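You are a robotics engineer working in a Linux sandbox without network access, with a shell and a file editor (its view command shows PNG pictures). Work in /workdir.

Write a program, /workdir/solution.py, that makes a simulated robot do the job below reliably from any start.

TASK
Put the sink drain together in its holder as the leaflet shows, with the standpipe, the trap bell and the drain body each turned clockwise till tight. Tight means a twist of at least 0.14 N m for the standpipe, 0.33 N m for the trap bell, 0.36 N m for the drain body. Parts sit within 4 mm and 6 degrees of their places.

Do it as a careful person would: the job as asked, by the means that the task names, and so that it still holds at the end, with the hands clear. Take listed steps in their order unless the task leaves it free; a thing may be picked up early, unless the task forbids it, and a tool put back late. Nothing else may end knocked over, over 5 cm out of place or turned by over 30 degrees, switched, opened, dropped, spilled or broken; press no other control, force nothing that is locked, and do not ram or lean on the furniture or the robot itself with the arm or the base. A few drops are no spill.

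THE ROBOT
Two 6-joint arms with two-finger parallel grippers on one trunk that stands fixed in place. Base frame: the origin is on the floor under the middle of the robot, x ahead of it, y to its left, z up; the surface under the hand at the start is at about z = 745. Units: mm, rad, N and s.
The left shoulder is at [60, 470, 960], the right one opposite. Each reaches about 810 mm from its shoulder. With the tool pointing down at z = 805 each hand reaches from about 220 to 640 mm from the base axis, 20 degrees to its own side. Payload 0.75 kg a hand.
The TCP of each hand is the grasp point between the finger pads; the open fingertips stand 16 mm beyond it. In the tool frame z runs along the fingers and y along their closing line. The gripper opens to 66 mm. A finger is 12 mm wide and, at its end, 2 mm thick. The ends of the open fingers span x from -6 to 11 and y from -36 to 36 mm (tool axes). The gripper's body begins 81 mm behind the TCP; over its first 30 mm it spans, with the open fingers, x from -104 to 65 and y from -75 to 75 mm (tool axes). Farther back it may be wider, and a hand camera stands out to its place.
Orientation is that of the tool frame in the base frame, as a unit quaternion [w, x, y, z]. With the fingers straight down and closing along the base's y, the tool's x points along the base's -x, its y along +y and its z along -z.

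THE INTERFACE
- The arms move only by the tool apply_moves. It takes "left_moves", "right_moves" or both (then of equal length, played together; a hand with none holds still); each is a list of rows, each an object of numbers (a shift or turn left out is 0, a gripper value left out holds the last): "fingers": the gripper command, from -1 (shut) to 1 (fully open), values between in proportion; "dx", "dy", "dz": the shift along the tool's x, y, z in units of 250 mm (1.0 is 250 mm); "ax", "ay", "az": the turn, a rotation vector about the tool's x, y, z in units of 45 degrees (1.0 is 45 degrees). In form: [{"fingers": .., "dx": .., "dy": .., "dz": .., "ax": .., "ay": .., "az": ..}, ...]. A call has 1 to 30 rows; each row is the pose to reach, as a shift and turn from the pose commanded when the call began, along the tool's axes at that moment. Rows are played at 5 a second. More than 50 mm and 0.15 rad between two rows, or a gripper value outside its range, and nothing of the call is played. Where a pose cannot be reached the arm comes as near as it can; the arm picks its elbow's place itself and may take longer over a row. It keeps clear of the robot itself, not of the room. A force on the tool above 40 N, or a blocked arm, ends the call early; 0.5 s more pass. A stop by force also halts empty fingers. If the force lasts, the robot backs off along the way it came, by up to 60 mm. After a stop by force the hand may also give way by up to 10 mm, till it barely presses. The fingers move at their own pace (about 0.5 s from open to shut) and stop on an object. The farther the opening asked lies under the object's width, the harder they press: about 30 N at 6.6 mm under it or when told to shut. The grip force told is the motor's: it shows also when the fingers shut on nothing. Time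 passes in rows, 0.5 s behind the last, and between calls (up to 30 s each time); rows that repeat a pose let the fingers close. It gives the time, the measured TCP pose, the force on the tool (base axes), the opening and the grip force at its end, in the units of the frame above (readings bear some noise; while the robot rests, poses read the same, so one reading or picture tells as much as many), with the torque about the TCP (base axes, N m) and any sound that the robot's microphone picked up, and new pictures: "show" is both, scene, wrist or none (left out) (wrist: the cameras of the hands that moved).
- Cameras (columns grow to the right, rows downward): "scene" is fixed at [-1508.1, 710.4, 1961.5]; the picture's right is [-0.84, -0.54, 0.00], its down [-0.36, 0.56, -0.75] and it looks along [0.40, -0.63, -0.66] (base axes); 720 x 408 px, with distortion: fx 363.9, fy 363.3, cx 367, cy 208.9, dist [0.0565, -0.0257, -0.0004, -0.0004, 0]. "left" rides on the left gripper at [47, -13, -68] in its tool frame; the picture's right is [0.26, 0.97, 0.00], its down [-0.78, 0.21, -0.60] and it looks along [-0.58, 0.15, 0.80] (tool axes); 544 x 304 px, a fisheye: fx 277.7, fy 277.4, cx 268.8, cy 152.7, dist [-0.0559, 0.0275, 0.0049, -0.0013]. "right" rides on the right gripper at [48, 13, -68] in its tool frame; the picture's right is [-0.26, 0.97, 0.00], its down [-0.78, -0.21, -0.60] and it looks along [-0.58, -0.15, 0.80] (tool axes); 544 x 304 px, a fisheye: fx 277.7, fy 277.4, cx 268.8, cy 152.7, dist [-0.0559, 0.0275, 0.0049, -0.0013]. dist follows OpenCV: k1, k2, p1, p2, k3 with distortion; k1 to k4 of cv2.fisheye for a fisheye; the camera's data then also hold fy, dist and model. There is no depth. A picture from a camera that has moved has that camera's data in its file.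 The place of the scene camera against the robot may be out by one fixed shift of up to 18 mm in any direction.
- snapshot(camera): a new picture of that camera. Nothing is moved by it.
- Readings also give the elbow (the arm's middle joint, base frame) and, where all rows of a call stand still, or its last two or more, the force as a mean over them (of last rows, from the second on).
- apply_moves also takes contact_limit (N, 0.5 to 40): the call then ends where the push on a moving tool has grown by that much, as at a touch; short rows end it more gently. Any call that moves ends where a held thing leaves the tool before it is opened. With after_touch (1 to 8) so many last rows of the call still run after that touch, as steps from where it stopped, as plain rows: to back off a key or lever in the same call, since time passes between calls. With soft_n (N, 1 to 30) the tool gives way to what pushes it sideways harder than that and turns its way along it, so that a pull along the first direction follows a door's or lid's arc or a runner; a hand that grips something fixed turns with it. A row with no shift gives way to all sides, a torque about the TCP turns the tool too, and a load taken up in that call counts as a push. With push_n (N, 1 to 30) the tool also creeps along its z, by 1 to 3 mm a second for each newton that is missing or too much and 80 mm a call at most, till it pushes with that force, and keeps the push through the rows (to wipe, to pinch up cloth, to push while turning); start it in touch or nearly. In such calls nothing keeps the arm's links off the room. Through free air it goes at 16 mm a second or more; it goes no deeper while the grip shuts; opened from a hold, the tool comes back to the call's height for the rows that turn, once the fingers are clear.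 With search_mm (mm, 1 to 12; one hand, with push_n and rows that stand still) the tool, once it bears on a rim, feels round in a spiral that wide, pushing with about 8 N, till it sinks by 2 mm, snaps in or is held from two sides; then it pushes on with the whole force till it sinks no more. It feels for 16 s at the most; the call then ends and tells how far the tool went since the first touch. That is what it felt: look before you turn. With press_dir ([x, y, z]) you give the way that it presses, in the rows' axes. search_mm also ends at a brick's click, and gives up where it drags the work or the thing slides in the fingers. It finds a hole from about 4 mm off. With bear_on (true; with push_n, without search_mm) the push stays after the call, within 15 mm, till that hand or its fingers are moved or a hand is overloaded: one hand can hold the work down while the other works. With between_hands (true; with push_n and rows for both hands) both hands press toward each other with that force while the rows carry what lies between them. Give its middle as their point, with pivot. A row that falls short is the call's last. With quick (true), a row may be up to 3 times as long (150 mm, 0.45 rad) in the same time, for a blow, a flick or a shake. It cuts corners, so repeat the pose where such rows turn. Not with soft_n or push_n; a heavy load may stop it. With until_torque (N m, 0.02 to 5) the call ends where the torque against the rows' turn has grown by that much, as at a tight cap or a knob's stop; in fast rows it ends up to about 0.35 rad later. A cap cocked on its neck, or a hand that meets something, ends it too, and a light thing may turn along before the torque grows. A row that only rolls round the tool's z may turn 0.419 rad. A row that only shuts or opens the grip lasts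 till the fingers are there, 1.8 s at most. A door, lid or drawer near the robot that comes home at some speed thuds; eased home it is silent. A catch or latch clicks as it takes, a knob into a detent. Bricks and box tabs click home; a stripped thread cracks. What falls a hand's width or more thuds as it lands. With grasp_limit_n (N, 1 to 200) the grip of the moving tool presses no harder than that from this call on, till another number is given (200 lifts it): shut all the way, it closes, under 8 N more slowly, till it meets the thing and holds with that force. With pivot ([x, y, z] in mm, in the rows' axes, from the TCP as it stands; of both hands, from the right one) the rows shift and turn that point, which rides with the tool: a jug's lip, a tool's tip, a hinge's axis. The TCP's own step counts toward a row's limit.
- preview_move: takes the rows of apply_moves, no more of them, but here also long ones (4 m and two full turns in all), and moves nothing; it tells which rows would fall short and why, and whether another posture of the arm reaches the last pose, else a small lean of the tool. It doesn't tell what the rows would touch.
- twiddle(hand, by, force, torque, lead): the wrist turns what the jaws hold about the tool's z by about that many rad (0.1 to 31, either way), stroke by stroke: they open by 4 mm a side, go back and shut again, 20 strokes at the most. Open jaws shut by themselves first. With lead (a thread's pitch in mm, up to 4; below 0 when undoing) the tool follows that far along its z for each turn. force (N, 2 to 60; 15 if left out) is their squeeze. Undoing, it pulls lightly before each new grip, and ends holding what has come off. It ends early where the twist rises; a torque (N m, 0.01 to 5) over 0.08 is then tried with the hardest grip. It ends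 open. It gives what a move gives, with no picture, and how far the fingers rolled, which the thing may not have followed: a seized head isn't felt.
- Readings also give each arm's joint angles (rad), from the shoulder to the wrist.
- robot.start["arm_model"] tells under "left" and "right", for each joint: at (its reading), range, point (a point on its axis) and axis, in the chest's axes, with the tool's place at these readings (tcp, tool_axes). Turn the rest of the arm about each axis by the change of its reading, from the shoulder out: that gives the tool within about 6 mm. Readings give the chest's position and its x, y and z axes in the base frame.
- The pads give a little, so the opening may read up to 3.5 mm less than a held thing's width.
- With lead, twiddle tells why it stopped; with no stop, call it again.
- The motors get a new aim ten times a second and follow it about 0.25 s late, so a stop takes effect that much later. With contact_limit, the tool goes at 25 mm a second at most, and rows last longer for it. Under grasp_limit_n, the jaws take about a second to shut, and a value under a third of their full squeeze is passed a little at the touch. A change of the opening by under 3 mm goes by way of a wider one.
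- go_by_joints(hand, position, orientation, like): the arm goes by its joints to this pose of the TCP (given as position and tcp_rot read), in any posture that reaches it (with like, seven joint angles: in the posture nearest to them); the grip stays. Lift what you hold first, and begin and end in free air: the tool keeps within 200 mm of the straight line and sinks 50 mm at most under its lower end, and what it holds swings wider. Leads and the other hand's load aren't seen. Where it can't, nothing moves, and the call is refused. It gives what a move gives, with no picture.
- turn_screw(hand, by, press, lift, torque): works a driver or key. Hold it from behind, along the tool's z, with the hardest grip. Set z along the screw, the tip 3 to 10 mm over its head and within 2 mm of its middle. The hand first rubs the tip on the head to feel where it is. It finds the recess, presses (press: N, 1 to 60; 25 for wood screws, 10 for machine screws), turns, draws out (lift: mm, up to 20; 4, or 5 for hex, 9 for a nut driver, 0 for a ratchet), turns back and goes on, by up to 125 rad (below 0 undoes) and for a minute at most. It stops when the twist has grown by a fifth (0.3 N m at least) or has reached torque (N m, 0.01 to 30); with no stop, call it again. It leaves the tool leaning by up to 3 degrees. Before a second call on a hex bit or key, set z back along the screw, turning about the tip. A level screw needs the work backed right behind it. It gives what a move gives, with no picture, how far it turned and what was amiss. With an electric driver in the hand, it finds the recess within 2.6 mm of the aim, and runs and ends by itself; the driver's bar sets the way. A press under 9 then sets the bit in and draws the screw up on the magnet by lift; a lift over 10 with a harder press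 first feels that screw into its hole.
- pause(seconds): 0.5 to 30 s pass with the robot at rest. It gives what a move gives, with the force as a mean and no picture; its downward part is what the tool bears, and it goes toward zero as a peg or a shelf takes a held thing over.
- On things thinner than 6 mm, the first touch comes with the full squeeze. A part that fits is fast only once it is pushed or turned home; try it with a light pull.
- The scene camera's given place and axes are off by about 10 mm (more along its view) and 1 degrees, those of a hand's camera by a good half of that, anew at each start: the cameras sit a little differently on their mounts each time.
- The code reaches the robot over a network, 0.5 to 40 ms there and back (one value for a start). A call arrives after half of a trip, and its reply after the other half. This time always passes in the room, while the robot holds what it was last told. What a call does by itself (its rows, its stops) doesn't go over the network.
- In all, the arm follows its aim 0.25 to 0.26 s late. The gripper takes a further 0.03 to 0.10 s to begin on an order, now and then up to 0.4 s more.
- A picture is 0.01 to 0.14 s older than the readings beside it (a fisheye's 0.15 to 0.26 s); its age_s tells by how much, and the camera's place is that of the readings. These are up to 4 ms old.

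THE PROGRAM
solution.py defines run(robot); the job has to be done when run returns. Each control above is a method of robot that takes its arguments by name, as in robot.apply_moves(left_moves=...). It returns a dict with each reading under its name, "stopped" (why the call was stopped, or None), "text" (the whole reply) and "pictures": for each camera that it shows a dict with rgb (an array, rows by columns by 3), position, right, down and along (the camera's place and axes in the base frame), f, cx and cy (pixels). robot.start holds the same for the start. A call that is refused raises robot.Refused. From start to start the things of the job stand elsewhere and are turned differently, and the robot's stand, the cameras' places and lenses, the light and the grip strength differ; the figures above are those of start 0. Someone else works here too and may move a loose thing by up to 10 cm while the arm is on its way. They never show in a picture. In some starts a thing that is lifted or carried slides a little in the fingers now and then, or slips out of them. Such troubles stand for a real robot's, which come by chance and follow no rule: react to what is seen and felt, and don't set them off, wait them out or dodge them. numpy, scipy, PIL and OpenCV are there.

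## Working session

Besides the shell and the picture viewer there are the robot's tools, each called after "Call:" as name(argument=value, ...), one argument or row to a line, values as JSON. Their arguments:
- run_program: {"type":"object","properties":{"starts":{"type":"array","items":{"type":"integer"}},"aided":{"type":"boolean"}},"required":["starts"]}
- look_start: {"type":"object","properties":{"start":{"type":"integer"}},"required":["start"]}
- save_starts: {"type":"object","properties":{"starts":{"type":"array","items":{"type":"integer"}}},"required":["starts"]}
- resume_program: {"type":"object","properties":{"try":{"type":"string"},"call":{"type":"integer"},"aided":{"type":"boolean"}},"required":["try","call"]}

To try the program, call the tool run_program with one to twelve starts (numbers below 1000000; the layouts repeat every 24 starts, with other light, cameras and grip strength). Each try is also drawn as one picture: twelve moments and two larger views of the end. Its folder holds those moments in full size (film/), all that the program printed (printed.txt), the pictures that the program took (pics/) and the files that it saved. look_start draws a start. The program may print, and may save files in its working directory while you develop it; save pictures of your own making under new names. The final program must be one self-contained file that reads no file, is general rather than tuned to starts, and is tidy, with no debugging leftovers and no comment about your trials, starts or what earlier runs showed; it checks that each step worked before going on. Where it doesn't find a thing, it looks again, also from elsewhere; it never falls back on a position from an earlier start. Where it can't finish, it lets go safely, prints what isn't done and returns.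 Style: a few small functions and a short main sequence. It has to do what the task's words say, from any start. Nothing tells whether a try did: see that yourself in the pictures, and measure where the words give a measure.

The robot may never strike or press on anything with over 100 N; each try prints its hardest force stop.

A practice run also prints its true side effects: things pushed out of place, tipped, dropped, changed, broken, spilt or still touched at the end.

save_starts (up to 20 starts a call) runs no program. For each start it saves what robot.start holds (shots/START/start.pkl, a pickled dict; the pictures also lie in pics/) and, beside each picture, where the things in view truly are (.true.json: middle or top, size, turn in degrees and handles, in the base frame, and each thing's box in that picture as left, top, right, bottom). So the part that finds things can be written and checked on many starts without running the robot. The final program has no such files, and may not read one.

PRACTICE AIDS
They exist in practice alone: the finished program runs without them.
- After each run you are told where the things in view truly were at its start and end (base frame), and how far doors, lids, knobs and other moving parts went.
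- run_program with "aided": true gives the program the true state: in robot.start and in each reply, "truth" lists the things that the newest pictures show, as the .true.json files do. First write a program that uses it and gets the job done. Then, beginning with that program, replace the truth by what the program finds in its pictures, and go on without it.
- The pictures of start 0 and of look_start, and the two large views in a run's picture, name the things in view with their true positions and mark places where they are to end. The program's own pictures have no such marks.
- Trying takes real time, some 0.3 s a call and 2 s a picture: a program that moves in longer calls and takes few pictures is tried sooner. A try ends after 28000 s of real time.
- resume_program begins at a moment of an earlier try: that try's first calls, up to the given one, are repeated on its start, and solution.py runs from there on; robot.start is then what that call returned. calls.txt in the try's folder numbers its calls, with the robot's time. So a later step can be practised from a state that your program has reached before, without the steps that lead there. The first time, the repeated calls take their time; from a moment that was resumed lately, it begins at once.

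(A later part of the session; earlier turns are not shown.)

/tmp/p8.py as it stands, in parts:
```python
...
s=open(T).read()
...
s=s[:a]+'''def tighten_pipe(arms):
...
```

View /workdir/runs/046_start145/film.png

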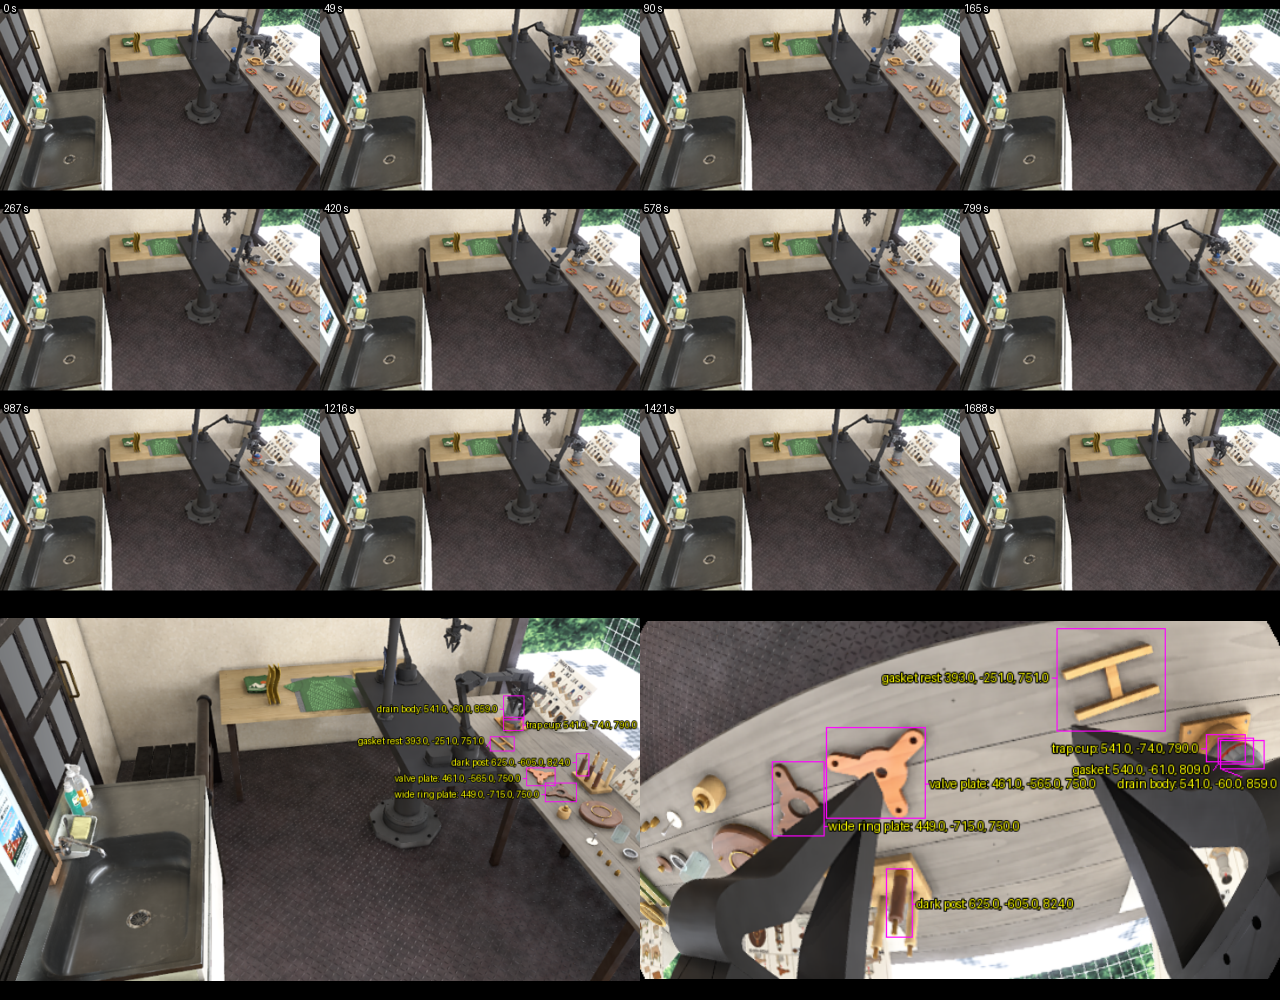

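```bash
cd /workdir; ls runs/046_start145 runs/046_start145/film; ls runs/046_start145/pics | tail -50 | grep png | tr '\n' ' '; sed -n '535,632p' runs/046_start145/calls.txt | cut -c1-170; cat tr.py
```

```text
runs/046_start145:
calls.txt
film
film.png
pics
printed.txt
solution.py

runs/046_start145/film:
00_0s.png
01_49s.png
02_90s.png
03_165s.png
04_267s.png
05_420s.png
06_578s.png
07_799s.png
08_987s.png
09_1216s.png
10_1421s.png
11_1688s.png
595_left.png 600_right.png 601_left.png 603_right.png 604_left.png 623_left.png 627_right.png 630_left.png 632_left.png 634_left.png 637_right.png 639_right.png 641_right.png 644_right.png 648_right.png 659_right.png 660_left.png 663_right.png 664_left.png 670_right.png 671_left.png 675_right.png 676_left.png 692_right.png 695_left.png 535 1427.3 s apply_moves
536 1432.0 s apply_moves
537 1436.7 s apply_moves
538 1439.8 s apply_moves
539 1440.5 s apply_moves
540 1441.3 s apply_moves
541 1445.2 s apply_moves
542 1445.9 s apply_moves
543 1446.7 s apply_moves
544 1450.4 s apply_moves
545 1452.5 s apply_moves
546 1455.4 s apply_moves
547 1460.1 s apply_moves
548 1464.9 s apply_moves
549 1468.0 s apply_moves
550 1473.1 s apply_moves
551 1475.6 s apply_moves
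552 1478.3 s apply_moves
553 1482.7 s apply_moves
554 1486.0 s apply_moves
555 1487.3 s apply_moves
556 1490.2 s apply_moves
557 1493.4 s apply_moves
558 1497.7 s apply_moves
559 1503.2 s apply_moves
560 1506.1 s apply_moves
561 1506.8 s apply_moves
562 1509.8 s apply_moves
563 1515.3 s apply_moves
564 1519.0 s apply_moves
565 1519.7 s apply_moves
566 1523.5 s apply_moves
567 1527.4 s apply_moves
568 1528.1 s apply_moves
569 1530.8 s apply_moves
570 1531.5 s apply_moves
571 1533.7 s apply_moves
572 1534.4 s apply_moves
573 1539.5 s apply_moves
574 1542.2 s apply_moves
575 1543.0 s apply_moves
576 1545.7 s apply_moves
577 1546.4 s apply_moves
578 1549.1 s apply_moves
579 1549.8 s apply_moves
580 1554.4 s apply_moves
581 1558.8 s apply_moves
582 1559.5 s apply_moves
583 1561.7 s apply_moves
584 1563.8 s apply_moves
585 1566.9 s apply_moves
586 1567.7 s apply_moves
587 1569.8 s apply_moves
588 1571.9 s apply_moves
589 1574.6 s apply_moves
590 1576.0 s apply_moves
591 1578.9 s apply_moves
592 1583.2 s apply_moves
593 1585.9 s apply_moves
594 1588.2 s apply_moves
595 1593.4 s apply_moves
596 1594.1 s apply_moves
597 1594.8 s apply_moves
598 1598.5 s apply_moves
599 1600.7 s apply_moves
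600 1601.4 s apply_moves
601 1602.1 s apply_moves
602 1605.7 s apply_moves
603 1608.4 s apply_moves
604 1613.1 s apply_moves
605 1617.8 s apply_moves
606 1621.0 s apply_moves
607 1621.7 s apply_moves
608 1622.4 s apply_moves
609 1626.6 s apply_moves
610 1628.7 s apply_moves
611 1630.8 s apply_moves
612 1631.5 s apply_moves
613 1632.2 s apply_moves
614 1637.1 s apply_moves
615 1639.2 s apply_moves
616 1641.3 s apply_moves
617 1643.4 s apply_moves
618 1645.5 s apply_moves
619 1647.7 s apply_moves
620 1649.8 s apply_moves
621 1651.9 s apply_moves
622 1654.6 s apply_moves
623 1659.3 s apply_moves
624 1660.6 s apply_moves
625 1663.5 s apply_moves
626 1668.7 s apply_moves
627 1671.2 s apply_moves
628 1671.9 s apply_moves
629 1676.5 s apply_moves
630 1681.6 s apply_moves
631 1682.3 s apply_moves
632 1688.3 s apply_moves
import sys,glob,pickle,numpy as np
for name,full,nominal in (('standpipe','standpipe',0),('bell','trap bell',90),('body','drain body',180)):
  o=[]
  for d in sorted(glob.glob(f'runs/{sys.argv[1]}_start*')):
    T=[pickle.load(open(f,'rb'))['truth'] for f in sorted(glob.glob(f'{d}/s*_inspect_{name}.pkl'))]
    if not T or not T[0]: continue
    y=[t[full]['yaw']-t['trap cup']['yaw'] for t in T]
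    o.append('%s:%s'%(d.split('start')[1],','.join('%.0f'%((y[0]-v-nominal+180)%360-180) for v in y[1:])))
  print(name,' '.join(o))
```

```bash
cd /workdir; ls runs/046_start145/pics | grep png | tail -42 | tr '\n' ' '; python3 - <<'E'
import cv2,glob,numpy as np
f=sorted(glob.glob('runs/046_start145/pics/*.png'),key=lambda s:int(s.split('/')[-1].split('_')[0]))
f=[x for x in f if 560<=int(x.split('/')[-1].split('_')[0])<=604]+f[-4:]
im=[]
for x in f:
    I=cv2.rotate(cv2.imread(x),cv2.ROTATE_180); I=cv2.resize(I,None,fx=.75,fy=.75); cv2.putText(I,x.split('/')[-1],(4,16),0,.55,(0,255,255),2); im.append(I)
while len(im)%4: im.append(0*im[0])
cv2.imwrite('v/g145.png',np.vstack([np.hstack(im[i:i+4]) for i in range(0,len(im),4)])); print(len(f))
E
```

```text
527_right.png 531_right.png 541_right.png 542_left.png 545_right.png 546_left.png 557_right.png 560_left.png 564_right.png 568_right.png 578_right.png 579_left.png 582_right.png 583_left.png 590_right.png 591_left.png 594_right.png 595_left.png 600_right.png 601_left.png 603_right.png 604_left.png 623_left.png 627_right.png 630_left.png 632_left.png 634_left.png 637_right.png 639_right.png 641_right.png 644_right.png 648_right.png 659_right.png 660_left.png 663_right.png 664_left.png 670_right.png 671_left.png 675_right.png 676_left.png 692_right.png 695_left.png 19
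```

View /workdir/v/g145.png

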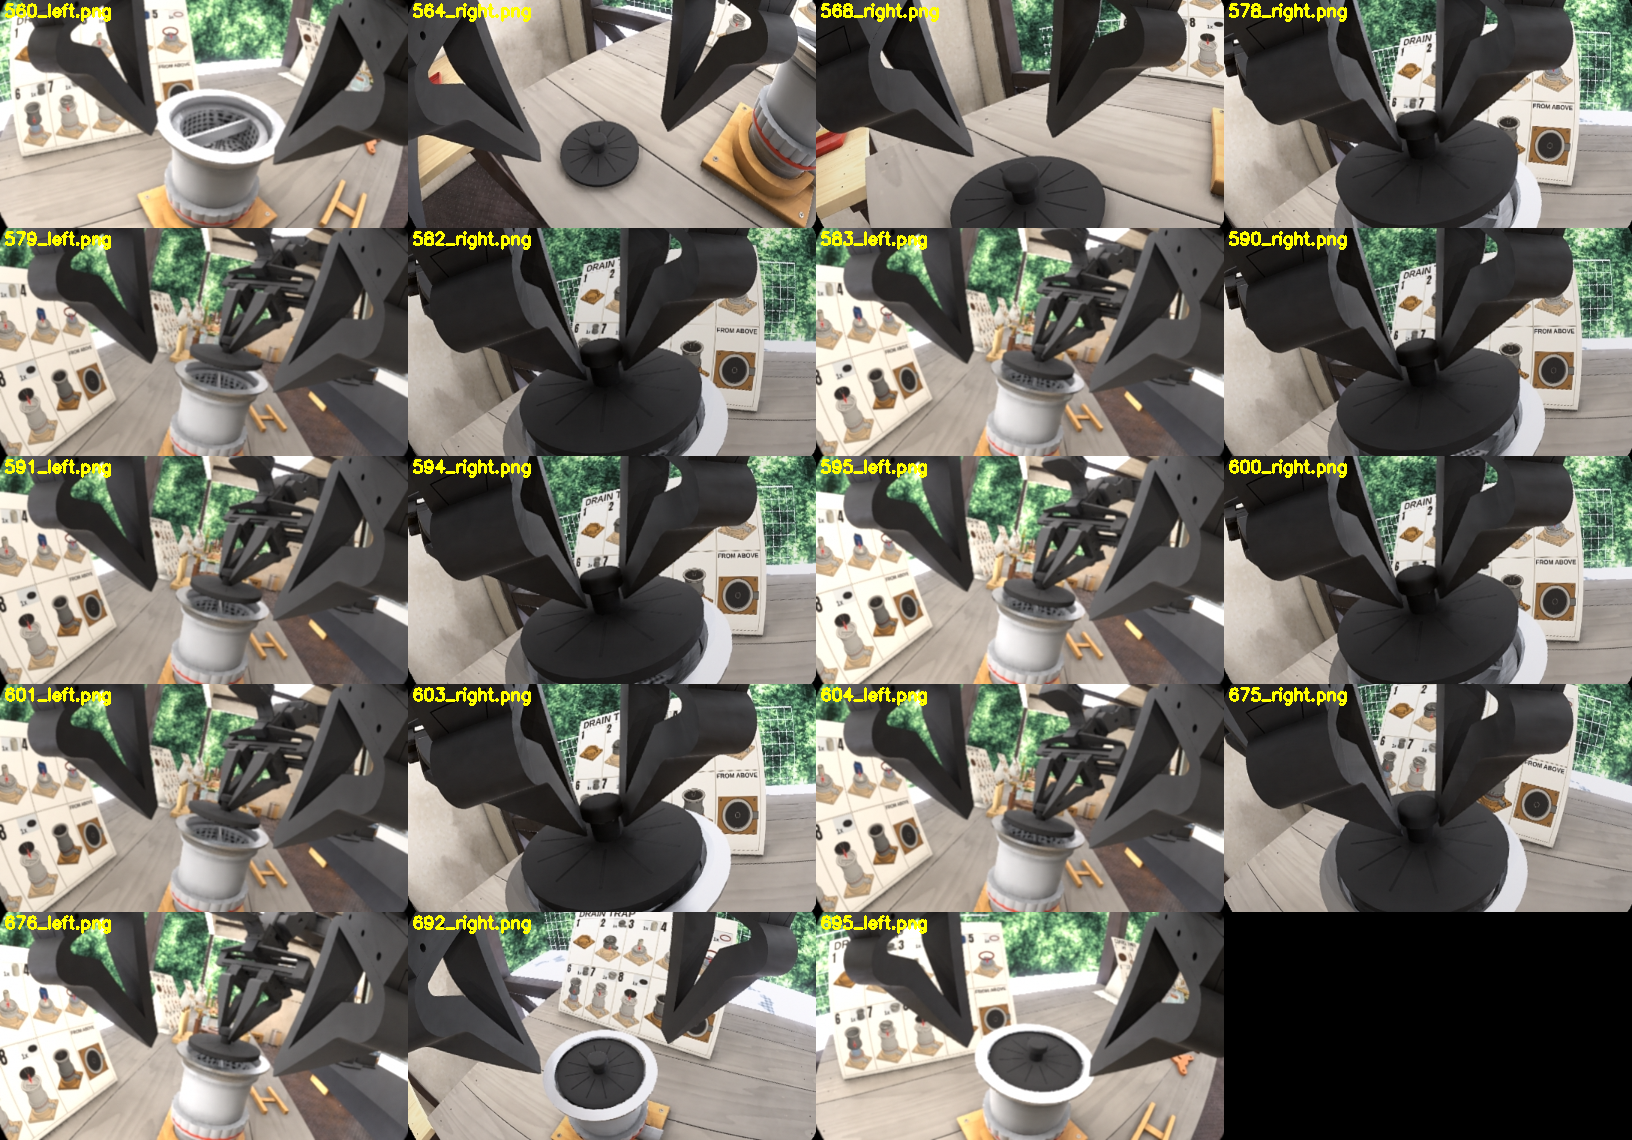

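Call:
run_program(
  starts=[132,133,134,135,136,137,138,139,140,141,142,143],
  aided=false,
)

```text
start 132: the program ran to its end; ended at 1607 s after 606 calls; force stops 0; side effects: none; picture: runs/047_start132/film.png
truly, at the start (base frame, mm): trap cup middle [569.0, 271.0, 778.0], turned -70.0 degrees; gasket middle [337.0, -129.0, 759.0], turned -87.0 degrees; strainer basket middle [554.0, -231.0, 763.0], turned -115.0 degrees; splash guard middle [300.0, 66.0, 758.0], turned 131.0 degrees; standpipe middle [632.0, 142.0, 767.0], turned -61.0 degrees; trap bell middle [421.0, 250.0, 774.0], turned 17.0 degrees; drain body middle [544.0, -78.0, 792.0], turned -176.0 degrees; drip valve middle [335.0, -720.0, 777.0], turned -90.0 degrees; valve holder middle [335.0, -720.0, 763.0], turned -90.0 degrees; tower base middle [495.0, -750.0, 762.0], turned -90.0 degrees; wide ring plate middle [399.0, -565.0, 750.0], turned 90.0 degrees; dark post middle [575.0, -575.0, 824.0], turned -90.0 degrees; grounds glass middle [470.0, -910.0, 780.0], turned -90.0 degrees; dark post middle [575.0, -515.0, 824.0], turned -90.0 degrees; pale post middle [635.0, -575.0, 827.0], turned -90.0 degrees; dark post middle [575.0, -455.0, 824.0], turned -90.0 degrees
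truly, at the end (base frame, mm): trap cup middle [490.0, 75.0, 790.0], turned -90.0 degrees; gasket middle [491.0, 89.0, 809.0], turned -70.0 degrees; splash guard middle [490.0, 89.0, 908.0], turned 151.0 degrees; drain body middle [490.0, 89.0, 859.0], turned 29.0 degrees; valve plate middle [411.0, -415.0, 750.0], turned -90.0 degrees; wide ring plate middle [399.0, -565.0, 750.0], turned 90.0 degrees; dark post middle [575.0, -455.0, 824.0], turned -90.0 degrees; dark post middle [575.0, -515.0, 824.0], turned -90.0 degrees; dark post middle [575.0, -575.0, 824.0], turned -90.0 degrees; pale post middle [635.0, -455.0, 827.0], turned -90.0 degrees; drip valve middle [335.0, -720.0, 777.0], turned -90.0 degrees; pale post middle [635.0, -515.0, 827.0], turned -90.0 degrees; valve holder middle [335.0, -720.0, 763.0], turned -90.0 degrees; gasket rest middle [338.0, -128.0, 751.0], turned -87.0 degrees; post holder middle [605.0, -515.0, 762.0], turned -90.0 degrees; pale post middle [635.0, -575.0, 827.0], turned -90.0 degrees
Trying again: the strainer basket has slipped out of the fingers.
The drain is put together.

start 133: the program ran to its end; ended at 1733 s after 650 calls; force stops 0; side effects: none; picture: runs/047_start133/film.png
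truly, at the start (base frame, mm): trap cup middle [624.0, 274.0, 778.0], turned -86.0 degrees; gasket middle [460.0, -76.0, 759.0], turned -127.0 degrees; strainer basket middle [609.0, -263.0, 763.0], turned -91.0 degrees; splash guard middle [394.0, 94.0, 758.0], turned 6.0 degrees; standpipe middle [370.0, 251.0, 767.0], turned 150.0 degrees; trap bell middle [430.0, 345.0, 774.0], turned -116.0 degrees; drain body middle [637.0, -67.0, 792.0], turned -69.0 degrees; gasket rest middle [460.0, -76.0, 751.0], turned -127.0 degrees; valve plate middle [461.0, -415.0, 750.0], turned -90.0 degrees
truly, at the end (base frame, mm): trap cup middle [540.0, 76.0, 790.0], turned -92.0 degrees; gasket middle [541.0, 89.0, 809.0], turned -68.0 degrees; splash guard middle [541.0, 89.0, 908.0], turned 15.0 degrees; drain body middle [541.0, 90.0, 859.0], turned 92.0 degrees; valve plate middle [461.0, -415.0, 750.0], turned -90.0 degrees; wide ring plate middle [449.0, -565.0, 750.0], turned 90.0 degrees; dark post middle [625.0, -455.0, 824.0], turned -90.0 degrees; dark post middle [625.0, -515.0, 824.0], turned -90.0 degrees; drip valve middle [385.0, -720.0, 777.0], turned -90.0 degrees; dark post middle [625.0, -575.0, 824.0], turned -90.0 degrees; valve holder middle [385.0, -720.0, 763.0], turned -90.0 degrees; pale post middle [685.0, -455.0, 827.0], turned -90.0 degrees; pale post middle [685.0, -515.0, 827.0], turned -90.0 degrees; post holder middle [655.0, -515.0, 762.0], turned -90.0 degrees
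Trying again: the trap cup has slipped out of the fingers.
Trying again: the strainer basket is not where it was.
The drain is put together.

start 134: the program ran to its end; ended at 1357 s after 504 calls; force stops 0; side effects: none; picture: runs/047_start134/film.png
truly, at the start (base frame, mm): trap cup middle [520.0, 215.0, 778.0], turned -69.0 degrees; gasket middle [343.0, -189.0, 759.0], turned -85.0 degrees; strainer basket middle [536.0, -316.0, 763.0], turned -102.0 degrees; splash guard middle [365.0, -47.0, 758.0], turned 72.0 degrees; standpipe middle [388.0, 193.0, 767.0], turned 150.0 degrees; trap bell middle [335.0, 279.0, 774.0], turned -125.0 degrees; drain body middle [571.0, -184.0, 792.0], turned -90.0 degrees; gasket rest middle [343.0, -189.0, 751.0], turned -85.0 degrees
truly, at the end (base frame, mm): trap cup middle [490.0, -23.0, 790.0], turned -91.0 degrees; gasket middle [489.0, -10.0, 809.0], turned -109.0 degrees; splash guard middle [492.0, -9.0, 908.0], turned 52.0 degrees; drain body middle [491.0, -9.0, 859.0], turned 107.0 degrees; valve plate middle [411.0, -515.0, 750.0], turned -90.0 degrees; dark post middle [575.0, -555.0, 824.0], turned -90.0 degrees; gasket rest middle [337.0, -194.0, 751.0], turned -84.0 degrees; dark post middle [575.0, -615.0, 824.0], turned -90.0 degrees; wide ring plate middle [399.0, -665.0, 750.0], turned 90.0 degrees; pale post middle [635.0, -555.0, 827.0], turned -90.0 degrees; dark post middle [575.0, -675.0, 824.0], turned -90.0 degrees; pale post middle [635.0, -615.0, 827.0], turned -90.0 degrees; post holder middle [605.0, -615.0, 762.0], turned -90.0 degrees; pale post middle [635.0, -675.0, 827.0], turned -90.0 degrees
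The drain is put together.

start 135: the program ran to its end; ended at 2292 s after 876 calls; force stops 0; side effects: none; picture: runs/047_start135/film.png
truly, at the start (base frame, mm): trap cup middle [559.0, 186.0, 778.0], turned -82.0 degrees; gasket middle [402.0, -236.0, 759.0], turned -89.0 degrees; strainer basket middle [625.0, -334.0, 763.0], turned -74.0 degrees; splash guard middle [390.0, -8.0, 758.0], turned 40.0 degrees; standpipe middle [413.0, 206.0, 767.0], turned -1.0 degrees; trap bell middle [399.0, 307.0, 774.0], turned 58.0 degrees; drain body middle [564.0, -190.0, 792.0], turned -5.0 degrees; drip valve middle [385.0, -820.0, 777.0], turned -90.0 degrees; valve holder middle [385.0, -820.0, 763.0], turned -90.0 degrees; wide ring plate middle [449.0, -665.0, 750.0], turned 90.0 degrees; tower base middle [545.0, -850.0, 762.0], turned -90.0 degrees; valve plate middle [461.0, -515.0, 750.0], turned -90.0 degrees; dark post middle [625.0, -675.0, 824.0], turned -90.0 degrees; dark post middle [625.0, -615.0, 824.0], turned -90.0 degrees; pale post middle [685.0, -675.0, 827.0], turned -90.0 degrees; grounds glass middle [520.0, -1010.0, 780.0], turned -90.0 degrees
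truly, at the end (base frame, mm): trap cup middle [541.0, -24.0, 790.0], turned -91.0 degrees; gasket middle [540.0, -10.0, 809.0], turned -98.0 degrees; splash guard middle [542.0, -9.0, 908.0], turned 39.0 degrees; drain body middle [541.0, -10.0, 859.0], turned -171.0 degrees; valve plate middle [461.0, -515.0, 750.0], turned -90.0 degrees; gasket rest middle [402.0, -235.0, 751.0], turned -89.0 degrees; wide ring plate middle [449.0, -665.0, 750.0], turned 90.0 degrees; dark post middle [625.0, -555.0, 824.0], turned -90.0 degrees; dark post middle [625.0, -615.0, 824.0], turned -90.0 degrees; pale post middle [685.0, -555.0, 827.0], turned -90.0 degrees
Trying again: the strainer basket does not go in.
Trying again: the strainer basket does not go in.
The drain is put together.

start 136: the program ran to its end; ended at 1734 s after 640 calls; force stops 0; side effects: none; picture: runs/047_start136/film.png
truly, at the start (base frame, mm): trap cup middle [578.0, 301.0, 778.0], turned -109.0 degrees; gasket middle [352.0, -122.0, 759.0], turned -66.0 degrees; strainer basket middle [534.0, -265.0, 763.0], turned -122.0 degrees; splash guard middle [363.0, 147.0, 758.0], turned -36.0 degrees; standpipe middle [376.0, 11.0, 767.0], turned -131.0 degrees; trap bell middle [409.0, 338.0, 774.0], turned 162.0 degrees; drain body middle [537.0, -77.0, 792.0], turned 97.0 degrees; gasket rest middle [352.0, -122.0, 751.0], turned -66.0 degrees; leaflet middle [779.0, 79.0, 878.0], turned -90.0 degrees
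truly, at the end (base frame, mm): trap cup middle [490.0, 76.0, 790.0], turned -92.0 degrees; gasket middle [491.0, 90.0, 809.0], turned -52.0 degrees; splash guard middle [491.0, 89.0, 908.0], turned -7.0 degrees; drain body middle [491.0, 90.0, 859.0], turned -67.0 degrees; valve plate middle [411.0, -415.0, 750.0], turned -90.0 degrees; wide ring plate middle [399.0, -565.0, 750.0], turned 90.0 degrees; dark post middle [575.0, -455.0, 824.0], turned -90.0 degrees; dark post middle [575.0, -515.0, 824.0], turned -90.0 degrees; dark post middle [575.0, -575.0, 824.0], turned -90.0 degrees; pale post middle [635.0, -455.0, 827.0], turned -90.0 degrees; drip valve middle [335.0, -720.0, 777.0], turned -90.0 degrees; pale post middle [635.0, -515.0, 827.0], turned -90.0 degrees; valve holder middle [335.0, -720.0, 763.0], turned -90.0 degrees; post holder middle [605.0, -515.0, 762.0], turned -90.0 degrees; pale post middle [635.0, -575.0, 827.0], turned -90.0 degrees; gasket rest middle [351.0, -121.0, 751.0], turned -65.0 degrees
Trying again: the strainer basket is not where it was.
The drain is put together.

start 137: the program ran to its end; ended at 1601 s after 602 calls; force stops 0; side effects: none; picture: runs/047_start137/film.png
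truly, at the start (base frame, mm): trap cup middle [517.0, 172.0, 778.0], turned -102.0 degrees; gasket middle [317.0, -217.0, 759.0], turned -106.0 degrees; strainer basket middle [445.0, -402.0, 763.0], turned -81.0 degrees; splash guard middle [298.0, -7.0, 758.0], turned -79.0 degrees; standpipe middle [392.0, 150.0, 767.0], turned 177.0 degrees; trap bell middle [325.0, 233.0, 774.0], turned 134.0 degrees; drain body middle [515.0, -230.0, 792.0], turned -23.0 degrees; gasket rest middle [317.0, -217.0, 751.0], turned -106.0 degrees; valve plate middle [361.0, -565.0, 750.0], turned -90.0 degrees
truly, at the end (base frame, mm): trap cup middle [440.0, -74.0, 790.0], turned -91.0 degrees; gasket middle [439.0, -61.0, 809.0], turned -140.0 degrees; splash guard middle [441.0, -59.0, 908.0], turned -80.0 degrees; drain body middle [440.0, -60.0, 859.0], turned 168.0 degrees; valve plate middle [361.0, -565.0, 750.0], turned -90.0 degrees; gasket rest middle [318.0, -219.0, 751.0], turned -106.0 degrees; dark post middle [525.0, -605.0, 824.0], turned -90.0 degrees; pale post middle [585.0, -605.0, 827.0], turned -90.0 degrees; dark post middle [525.0, -665.0, 824.0], turned -90.0 degrees; wide ring plate middle [349.0, -715.0, 750.0], turned 90.0 degrees; pale post middle [585.0, -665.0, 827.0], turned -90.0 degrees; dark post middle [525.0, -725.0, 824.0], turned -90.0 degrees; post holder middle [555.0, -665.0, 762.0], turned -90.0 degrees
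Trying again: the left arm cannot reach [405. -90. 854.].
The drain is put together.

start 138: the program ran to its end; ended at 1356 s after 510 calls; force stops 0; side effects: none; picture: runs/047_start138/film.png
truly, at the start (base frame, mm): trap cup middle [531.0, 77.0, 778.0], turned -84.0 degrees; gasket middle [312.0, -286.0, 759.0], turned -114.0 degrees; strainer basket middle [497.0, -413.0, 763.0], turned -55.0 degrees; splash guard middle [322.0, 163.0, 758.0], turned 115.0 degrees; standpipe middle [443.0, 190.0, 767.0], turned 147.0 degrees; trap bell middle [314.0, 10.0, 774.0], turned 106.0 degrees; drain body middle [517.0, -248.0, 792.0], turned -11.0 degrees; gasket rest middle [312.0, -286.0, 751.0], turned -114.0 degrees; dark post middle [525.0, -655.0, 824.0], turned -90.0 degrees; valve plate middle [361.0, -615.0, 750.0], turned -90.0 degrees; leaflet middle [727.0, 11.0, 878.0], turned -89.0 degrees; pale post middle [585.0, -655.0, 827.0], turned -90.0 degrees; dark post middle [525.0, -715.0, 824.0], turned -90.0 degrees
truly, at the end (base frame, mm): trap cup middle [440.0, -123.0, 790.0], turned -89.0 degrees; gasket middle [439.0, -110.0, 809.0], turned -50.0 degrees; splash guard middle [441.0, -109.0, 908.0], turned 86.0 degrees; drain body middle [440.0, -109.0, 859.0], turned -175.0 degrees; gasket rest middle [313.0, -284.0, 751.0], turned -114.0 degrees; valve plate middle [361.0, -615.0, 750.0], turned -90.0 degrees; dark post middle [525.0, -655.0, 824.0], turned -90.0 degrees; pale post middle [585.0, -655.0, 827.0], turned -90.0 degrees; dark post middle [525.0, -715.0, 824.0], turned -90.0 degrees
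Trying again: the strainer basket is not where it was.
The drain is put together.

start 139: the program ran to its end; ended at 1455 s after 547 calls; force stops 0; side effects: none; picture: runs/047_start139/film.png
truly, at the start (base frame, mm): trap cup middle [563.0, 235.0, 778.0], turned -82.0 degrees; gasket middle [376.0, -138.0, 759.0], turned -93.0 degrees; strainer basket middle [407.0, -287.0, 763.0], turned -104.0 degrees; splash guard middle [339.0, -6.0, 758.0], turned 172.0 degrees; standpipe middle [333.0, 99.0, 767.0], turned -92.0 degrees; trap bell middle [441.0, 208.0, 774.0], turned -119.0 degrees; drain body middle [522.0, -127.0, 792.0], turned -99.0 degrees; gasket rest middle [376.0, -138.0, 751.0], turned -93.0 degrees
truly, at the end (base frame, mm): trap cup middle [491.0, 27.0, 790.0], turned -90.0 degrees; gasket middle [491.0, 41.0, 809.0], turned -65.0 degrees; strainer basket middle [490.0, 41.0, 877.0], turned -90.0 degrees; splash guard middle [492.0, 41.0, 908.0], turned -177.0 degrees; drain body middle [491.0, 41.0, 859.0], turned 68.0 degrees; valve plate middle [411.0, -465.0, 750.0], turned -90.0 degrees; dark post middle [575.0, -505.0, 824.0], turned -90.0 degrees; wide ring plate middle [399.0, -615.0, 750.0], turned 90.0 degrees; dark post middle [575.0, -565.0, 824.0], turned -90.0 degrees; pale post middle [635.0, -505.0, 827.0], turned -90.0 degrees; dark post middle [575.0, -625.0, 824.0], turned -90.0 degrees; gasket rest middle [373.0, -137.0, 751.0], turned -93.0 degrees; pale post middle [635.0, -565.0, 827.0], turned -90.0 degrees; post holder middle [605.0, -565.0, 762.0], turned -90.0 degrees; drip valve middle [335.0, -770.0, 777.0], turned -90.0 degrees; pale post middle [635.0, -625.0, 827.0],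 turned -90.0 degrees
Trying again: the strainer basket has slipped out of the fingers.
The drain is put together.

start 140: the program ran to its end; ended at 1359 s after 515 calls; force stops 0; side effects: none; picture: runs/047_start140/film.png
truly, at the start (base frame, mm): trap cup middle [476.0, 266.0, 778.0], turned -82.0 degrees; gasket middle [313.0, -194.0, 759.0], turned -91.0 degrees; strainer basket middle [487.0, -254.0, 763.0], turned -57.0 degrees; splash guard middle [289.0, 44.0, 758.0], turned -110.0 degrees; standpipe middle [592.0, 94.0, 767.0], turned 45.0 degrees; trap bell middle [329.0, 166.0, 774.0], turned 131.0 degrees; drain body middle [551.0, -102.0, 792.0], turned -2.0 degrees; gasket rest middle [313.0, -194.0, 751.0], turned -91.0 degrees
truly, at the end (base frame, mm): trap cup middle [441.0, 26.0, 790.0], turned -91.0 degrees; gasket middle [441.0, 41.0, 809.0], turned -117.0 degrees; splash guard middle [440.0, 41.0, 908.0], turned -101.0 degrees; drain body middle [441.0, 40.0, 859.0], turned -169.0 degrees; valve plate middle [361.0, -465.0, 750.0], turned -90.0 degrees; dark post middle [525.0, -505.0, 824.0], turned -90.0 degrees; dark post middle [525.0, -565.0, 824.0], turned -90.0 degrees; pale post middle [585.0, -505.0, 827.0], turned -90.0 degrees; wide ring plate middle [349.0, -615.0, 750.0], turned 90.0 degrees; gasket rest middle [313.0, -196.0, 751.0], turned -91.0 degrees; dark post middle [525.0, -625.0, 824.0], turned -90.0 degrees; pale post middle [585.0, -565.0, 827.0], turned -90.0 degrees; post holder middle [555.0, -565.0, 762.0], turned -90.0 degrees; pale post middle [585.0, -625.0, 827.0], turned -90.0 degrees; drip valve middle [285.0, -770.0, 777.0], turned -90.0 degrees; valve holder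 middle [285.0, -770.0, 763.0], turned -90.0 degrees
The drain is put together.

start 141: the program ran to its end; ended at 1630 s after 618 calls; force stops 0; side effects: none; picture: runs/047_start141/film.png
truly, at the start (base frame, mm): trap cup middle [569.0, 216.0, 778.0], turned -91.0 degrees; gasket middle [342.0, -211.0, 759.0], turned -100.0 degrees; strainer basket middle [513.0, -355.0, 763.0], turned -106.0 degrees; splash guard middle [367.0, 142.0, 758.0], turned -17.0 degrees; standpipe middle [472.0, 287.0, 767.0], turned -128.0 degrees; trap bell middle [326.0, 260.0, 774.0], turned 2.0 degrees; drain body middle [537.0, -175.0, 792.0], turned -60.0 degrees; gasket rest middle [342.0, -211.0, 751.0], turned -100.0 degrees
truly, at the end (base frame, mm): trap cup middle [490.0, -24.0, 790.0], turned -92.0 degrees; gasket middle [490.0, -10.0, 809.0], turned -135.0 degrees; splash guard middle [492.0, -11.0, 908.0], turned -37.0 degrees; drain body middle [491.0, -10.0, 859.0], turned 118.0 degrees; valve plate middle [411.0, -515.0, 750.0], turned -90.0 degrees; gasket rest middle [342.0, -212.0, 751.0], turned -100.0 degrees; dark post middle [575.0, -555.0, 824.0], turned -90.0 degrees; wide ring plate middle [399.0, -665.0, 750.0], turned 90.0 degrees; dark post middle [575.0, -615.0, 824.0], turned -90.0 degrees; pale post middle [635.0, -555.0, 827.0], turned -90.0 degrees; dark post middle [575.0, -675.0, 824.0], turned -90.0 degrees; pale post middle [635.0, -615.0, 827.0], turned -90.0 degrees; post holder middle [605.0, -615.0, 762.0], turned -90.0 degrees
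Trying again: the trap cup has slipped out of the fingers.
Trying again: the standpipe is not where it was.
The drain is put together.

start 142: the program ran to its end; ended at 1568 s after 580 calls; force stops 0; side effects: none; picture: runs/047_start142/film.png
truly, at the start (base frame, mm): trap cup middle [476.0, 86.0, 778.0], turned -108.0 degrees; gasket middle [339.0, -315.0, 759.0], turned -73.0 degrees; strainer basket middle [376.0, -463.0, 763.0], turned -79.0 degrees; splash guard middle [308.0, -129.0, 758.0], turned 7.0 degrees; standpipe middle [280.0, 48.0, 767.0], turned 41.0 degrees; trap bell middle [353.0, 103.0, 774.0], turned 100.0 degrees; drain body middle [525.0, -285.0, 792.0], turned -80.0 degrees; gasket rest middle [339.0, -315.0, 751.0], turned -73.0 degrees; dark post middle [525.0, -655.0, 824.0], turned -90.0 degrees; pale post middle [585.0, -655.0, 827.0], turned -90.0 degrees; valve plate middle [361.0, -615.0, 750.0], turned -90.0 degrees; dark post middle [525.0, -715.0, 824.0], turned -90.0 degrees; pale post middle [585.0, -715.0, 827.0], turned -90.0 degrees
truly, at the end (base frame, mm): trap cup middle [440.0, -124.0, 790.0], turned -91.0 degrees; gasket middle [440.0, -108.0, 809.0], turned 42.0 degrees; splash guard middle [441.0, -109.0, 908.0], turned -22.0 degrees; drain body middle [441.0, -110.0, 859.0], turned 109.0 degrees; gasket rest middle [339.0, -318.0, 751.0], turned -73.0 degrees; valve plate middle [361.0, -615.0, 750.0], turned -90.0 degrees; dark post middle [525.0, -655.0, 824.0], turned -90.0 degrees; pale post middle [585.0, -655.0, 827.0], turned -90.0 degrees; dark post middle [525.0, -715.0, 824.0], turned -90.0 degrees; wide ring plate middle [349.0, -765.0, 750.0], turned 90.0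 degrees
Trying again: the gasket has slipped out of the fingers.
Trying again: no hand can take the gasket to its place.
The drain is put together.

start 143: the program ran to its end; ended at 1603 s after 587 calls; force stops 0; side effects: none; picture: runs/047_start143/film.png
truly, at the start (base frame, mm): trap cup middle [579.0, 237.0, 778.0], turned -69.0 degrees; gasket middle [413.0, -157.0, 759.0], turned -101.0 degrees; strainer basket middle [614.0, -302.0, 763.0], turned -68.0 degrees; splash guard middle [389.0, -3.0, 758.0], turned -178.0 degrees; standpipe middle [411.0, 333.0, 767.0], turned 37.0 degrees; trap bell middle [378.0, 183.0, 774.0], turned 28.0 degrees; drain body middle [582.0, -129.0, 792.0], turned -73.0 degrees; gasket rest middle [413.0, -157.0, 751.0], turned -101.0 degrees
truly, at the end (base frame, mm): trap cup middle [541.0, 26.0, 790.0], turned -90.0 degrees; gasket middle [540.0, 40.0, 809.0], turned -98.0 degrees; splash guard middle [541.0, 38.0, 908.0], turned -157.0 degrees; drain body middle [541.0, 40.0, 859.0], turned 118.0 degrees; valve plate middle [461.0, -465.0, 750.0], turned -90.0 degrees; wide ring plate middle [449.0, -615.0, 750.0], turned 90.0 degrees; dark post middle [625.0, -505.0, 824.0], turned -90.0 degrees; gasket rest middle [412.0, -157.0, 751.0], turned -101.0 degrees; dark post middle [625.0, -565.0, 824.0], turned -90.0 degrees; dark post middle [625.0, -625.0, 824.0], turned -90.0 degrees; drip valve middle [385.0, -770.0, 777.0], turned -90.0 degrees; pale post middle [685.0, -505.0, 827.0], turned -90.0 degrees; valve holder middle [385.0, -770.0, 763.0], turned -90.0 degrees; pale post middle [685.0, -565.0, 827.0], turned -90.0 degrees
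Trying again: the right arm cannot reach [410. 116. 789.].
The drain is put together.
```

```bash
cd /workdir; cmp solution.py final_v2.py && echo same; python3 - <<'E'
import cv2,glob,numpy as np
def pics(d): return sorted(glob.glob(d+'/pics/*.png'),key=lambda s:int(s.split('/')[-1].split('_')[0]))
def tile(x,s=.75,tag=''):
    I=cv2.rotate(cv2.imread(x),cv2.ROTATE_180); I=cv2.resize(I,None,fx=s,fy=s); cv2.putText(I,tag+x.split('/')[-1],(4,16),0,.55,(0,255,255),2); return I
def save(im,n,name):
    while len(im)%n: im.append(0*im[0])
    cv2.imwrite(name,np.vstack([np.hstack(im[i:i+n]) for i in range(0,len(im),n)]))
save([tile(pics(d)[k],.72,d[-3:]+' ') for d in sorted(glob.glob('runs/047_start*')) for k in (-9,-1)],4,'v/b047.png')
f=pics('runs/047_start135'); print(len(f),[x.split('/')[-1][:-4] for x in f[-80:]])
E
```

```text
same
143 ['569_right', '570_left', '580_right', '583_left', '586_right', '589_right', '602_right', '603_left', '605_right', '607_left', '619_right', '622_left', '664_right', '668_left', '671_right', '675_right', '689_right', '690_left', '694_right', '695_left', '705_right', '706_left', '708_right', '709_left', '716_right', '717_left', '722_right', '723_left', '743_left', '747_right', '750_left', '752_left', '754_left', '757_right', '759_right', '761_right', '765_right', '769_right', '780_right', '781_left', '790_right', '791_left', '799_right', '800_left', '802_right', '803_left', '811_right', '812_left', '814_right', '815_left', '834_left', '839_right', '842_left', '844_left', '846_left', '849_right', '851_right', '853_right', '856_left', '858_left', '860_left', '863_right', '865_right', '867_right', '870_right', '874_right', '887_right', '888_left', '893_right', '894_left', '904_right', '907_left', '910_right', '914_right', '928_right', '929_left',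 '933_right', '934_left', '942_right', '945_left']
```

View /workdir/v/b047.png

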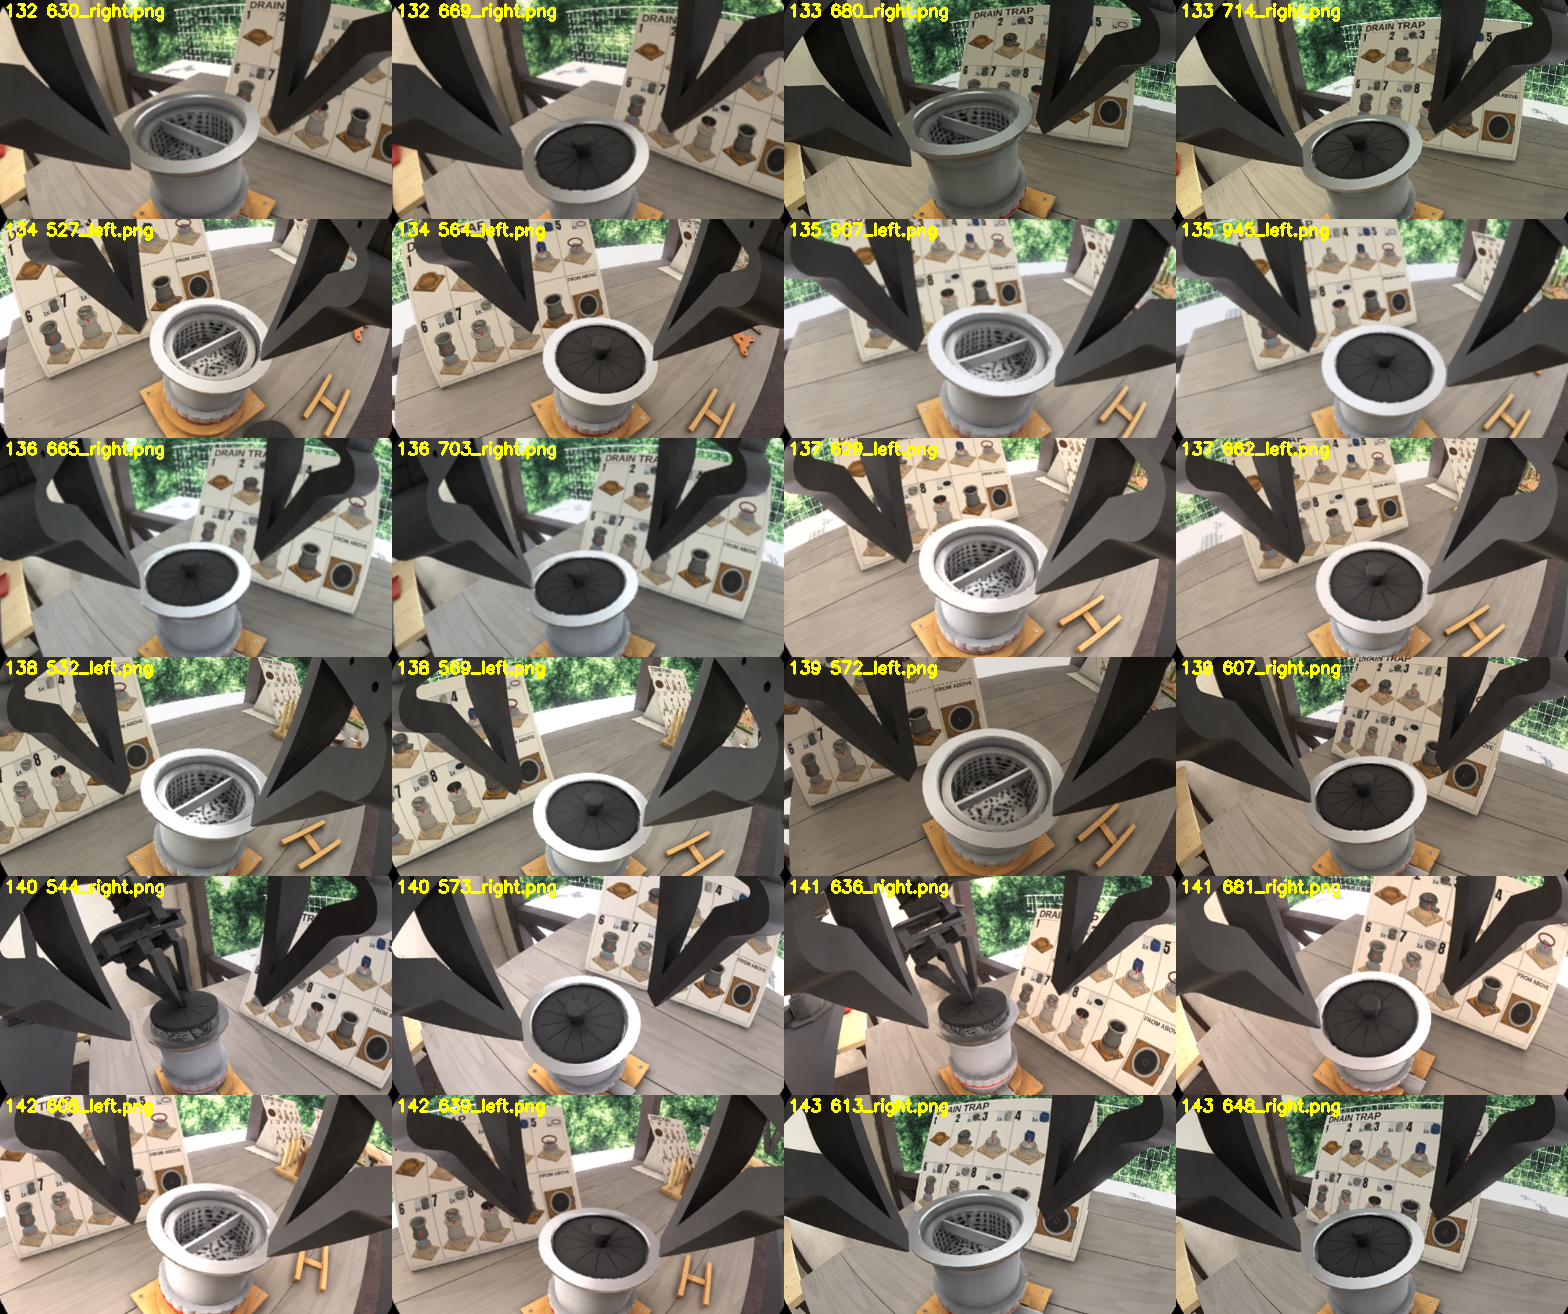

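```bash
cd /workdir; cat > mg.py <<'E'
import cv2,glob,numpy as np
def pics(d): return sorted(glob.glob(d+'/pics/*.png'),key=lambda s:int(s.split('/')[-1].split('_')[0]))
def tile(x,s=.75,tag=''):
    I=cv2.rotate(cv2.imread(x),cv2.ROTATE_180); I=cv2.resize(I,None,fx=s,fy=s); cv2.putText(I,tag+x.split('/')[-1],(4,16),0,.55,(0,255,255),2); return I
def save(im,n,name):
    while len(im)%n: im.append(0*im[0])
    cv2.imwrite(name,np.vstack([np.hstack(im[i:i+n]) for i in range(0,len(im),n)]))
E
python3 - <<'E'
from mg import *
im=[]
for s,ks in ((136,(-17,-12,-11,-10,-9)),(140,(-13,-12,-10,-8,-4)),(141,(-15,-14,-13,-8,-4))):
    f=pics('runs/047_start%d'%s); im+=[tile(f[k],.6,'%d '%s) for k in ks]
save(im,5,'v/c047.png')
f=pics('runs/047_start135'); want=[671,675,689,690,694,695,705,706,722,723,765,769,780,781,790,791,870,874,893,894]
save([tile(x,.7) for x in f if int(x.split('/')[-1].split('_')[0]) in want],4,'v/d135.png')
E
```

```text
(no output)
```

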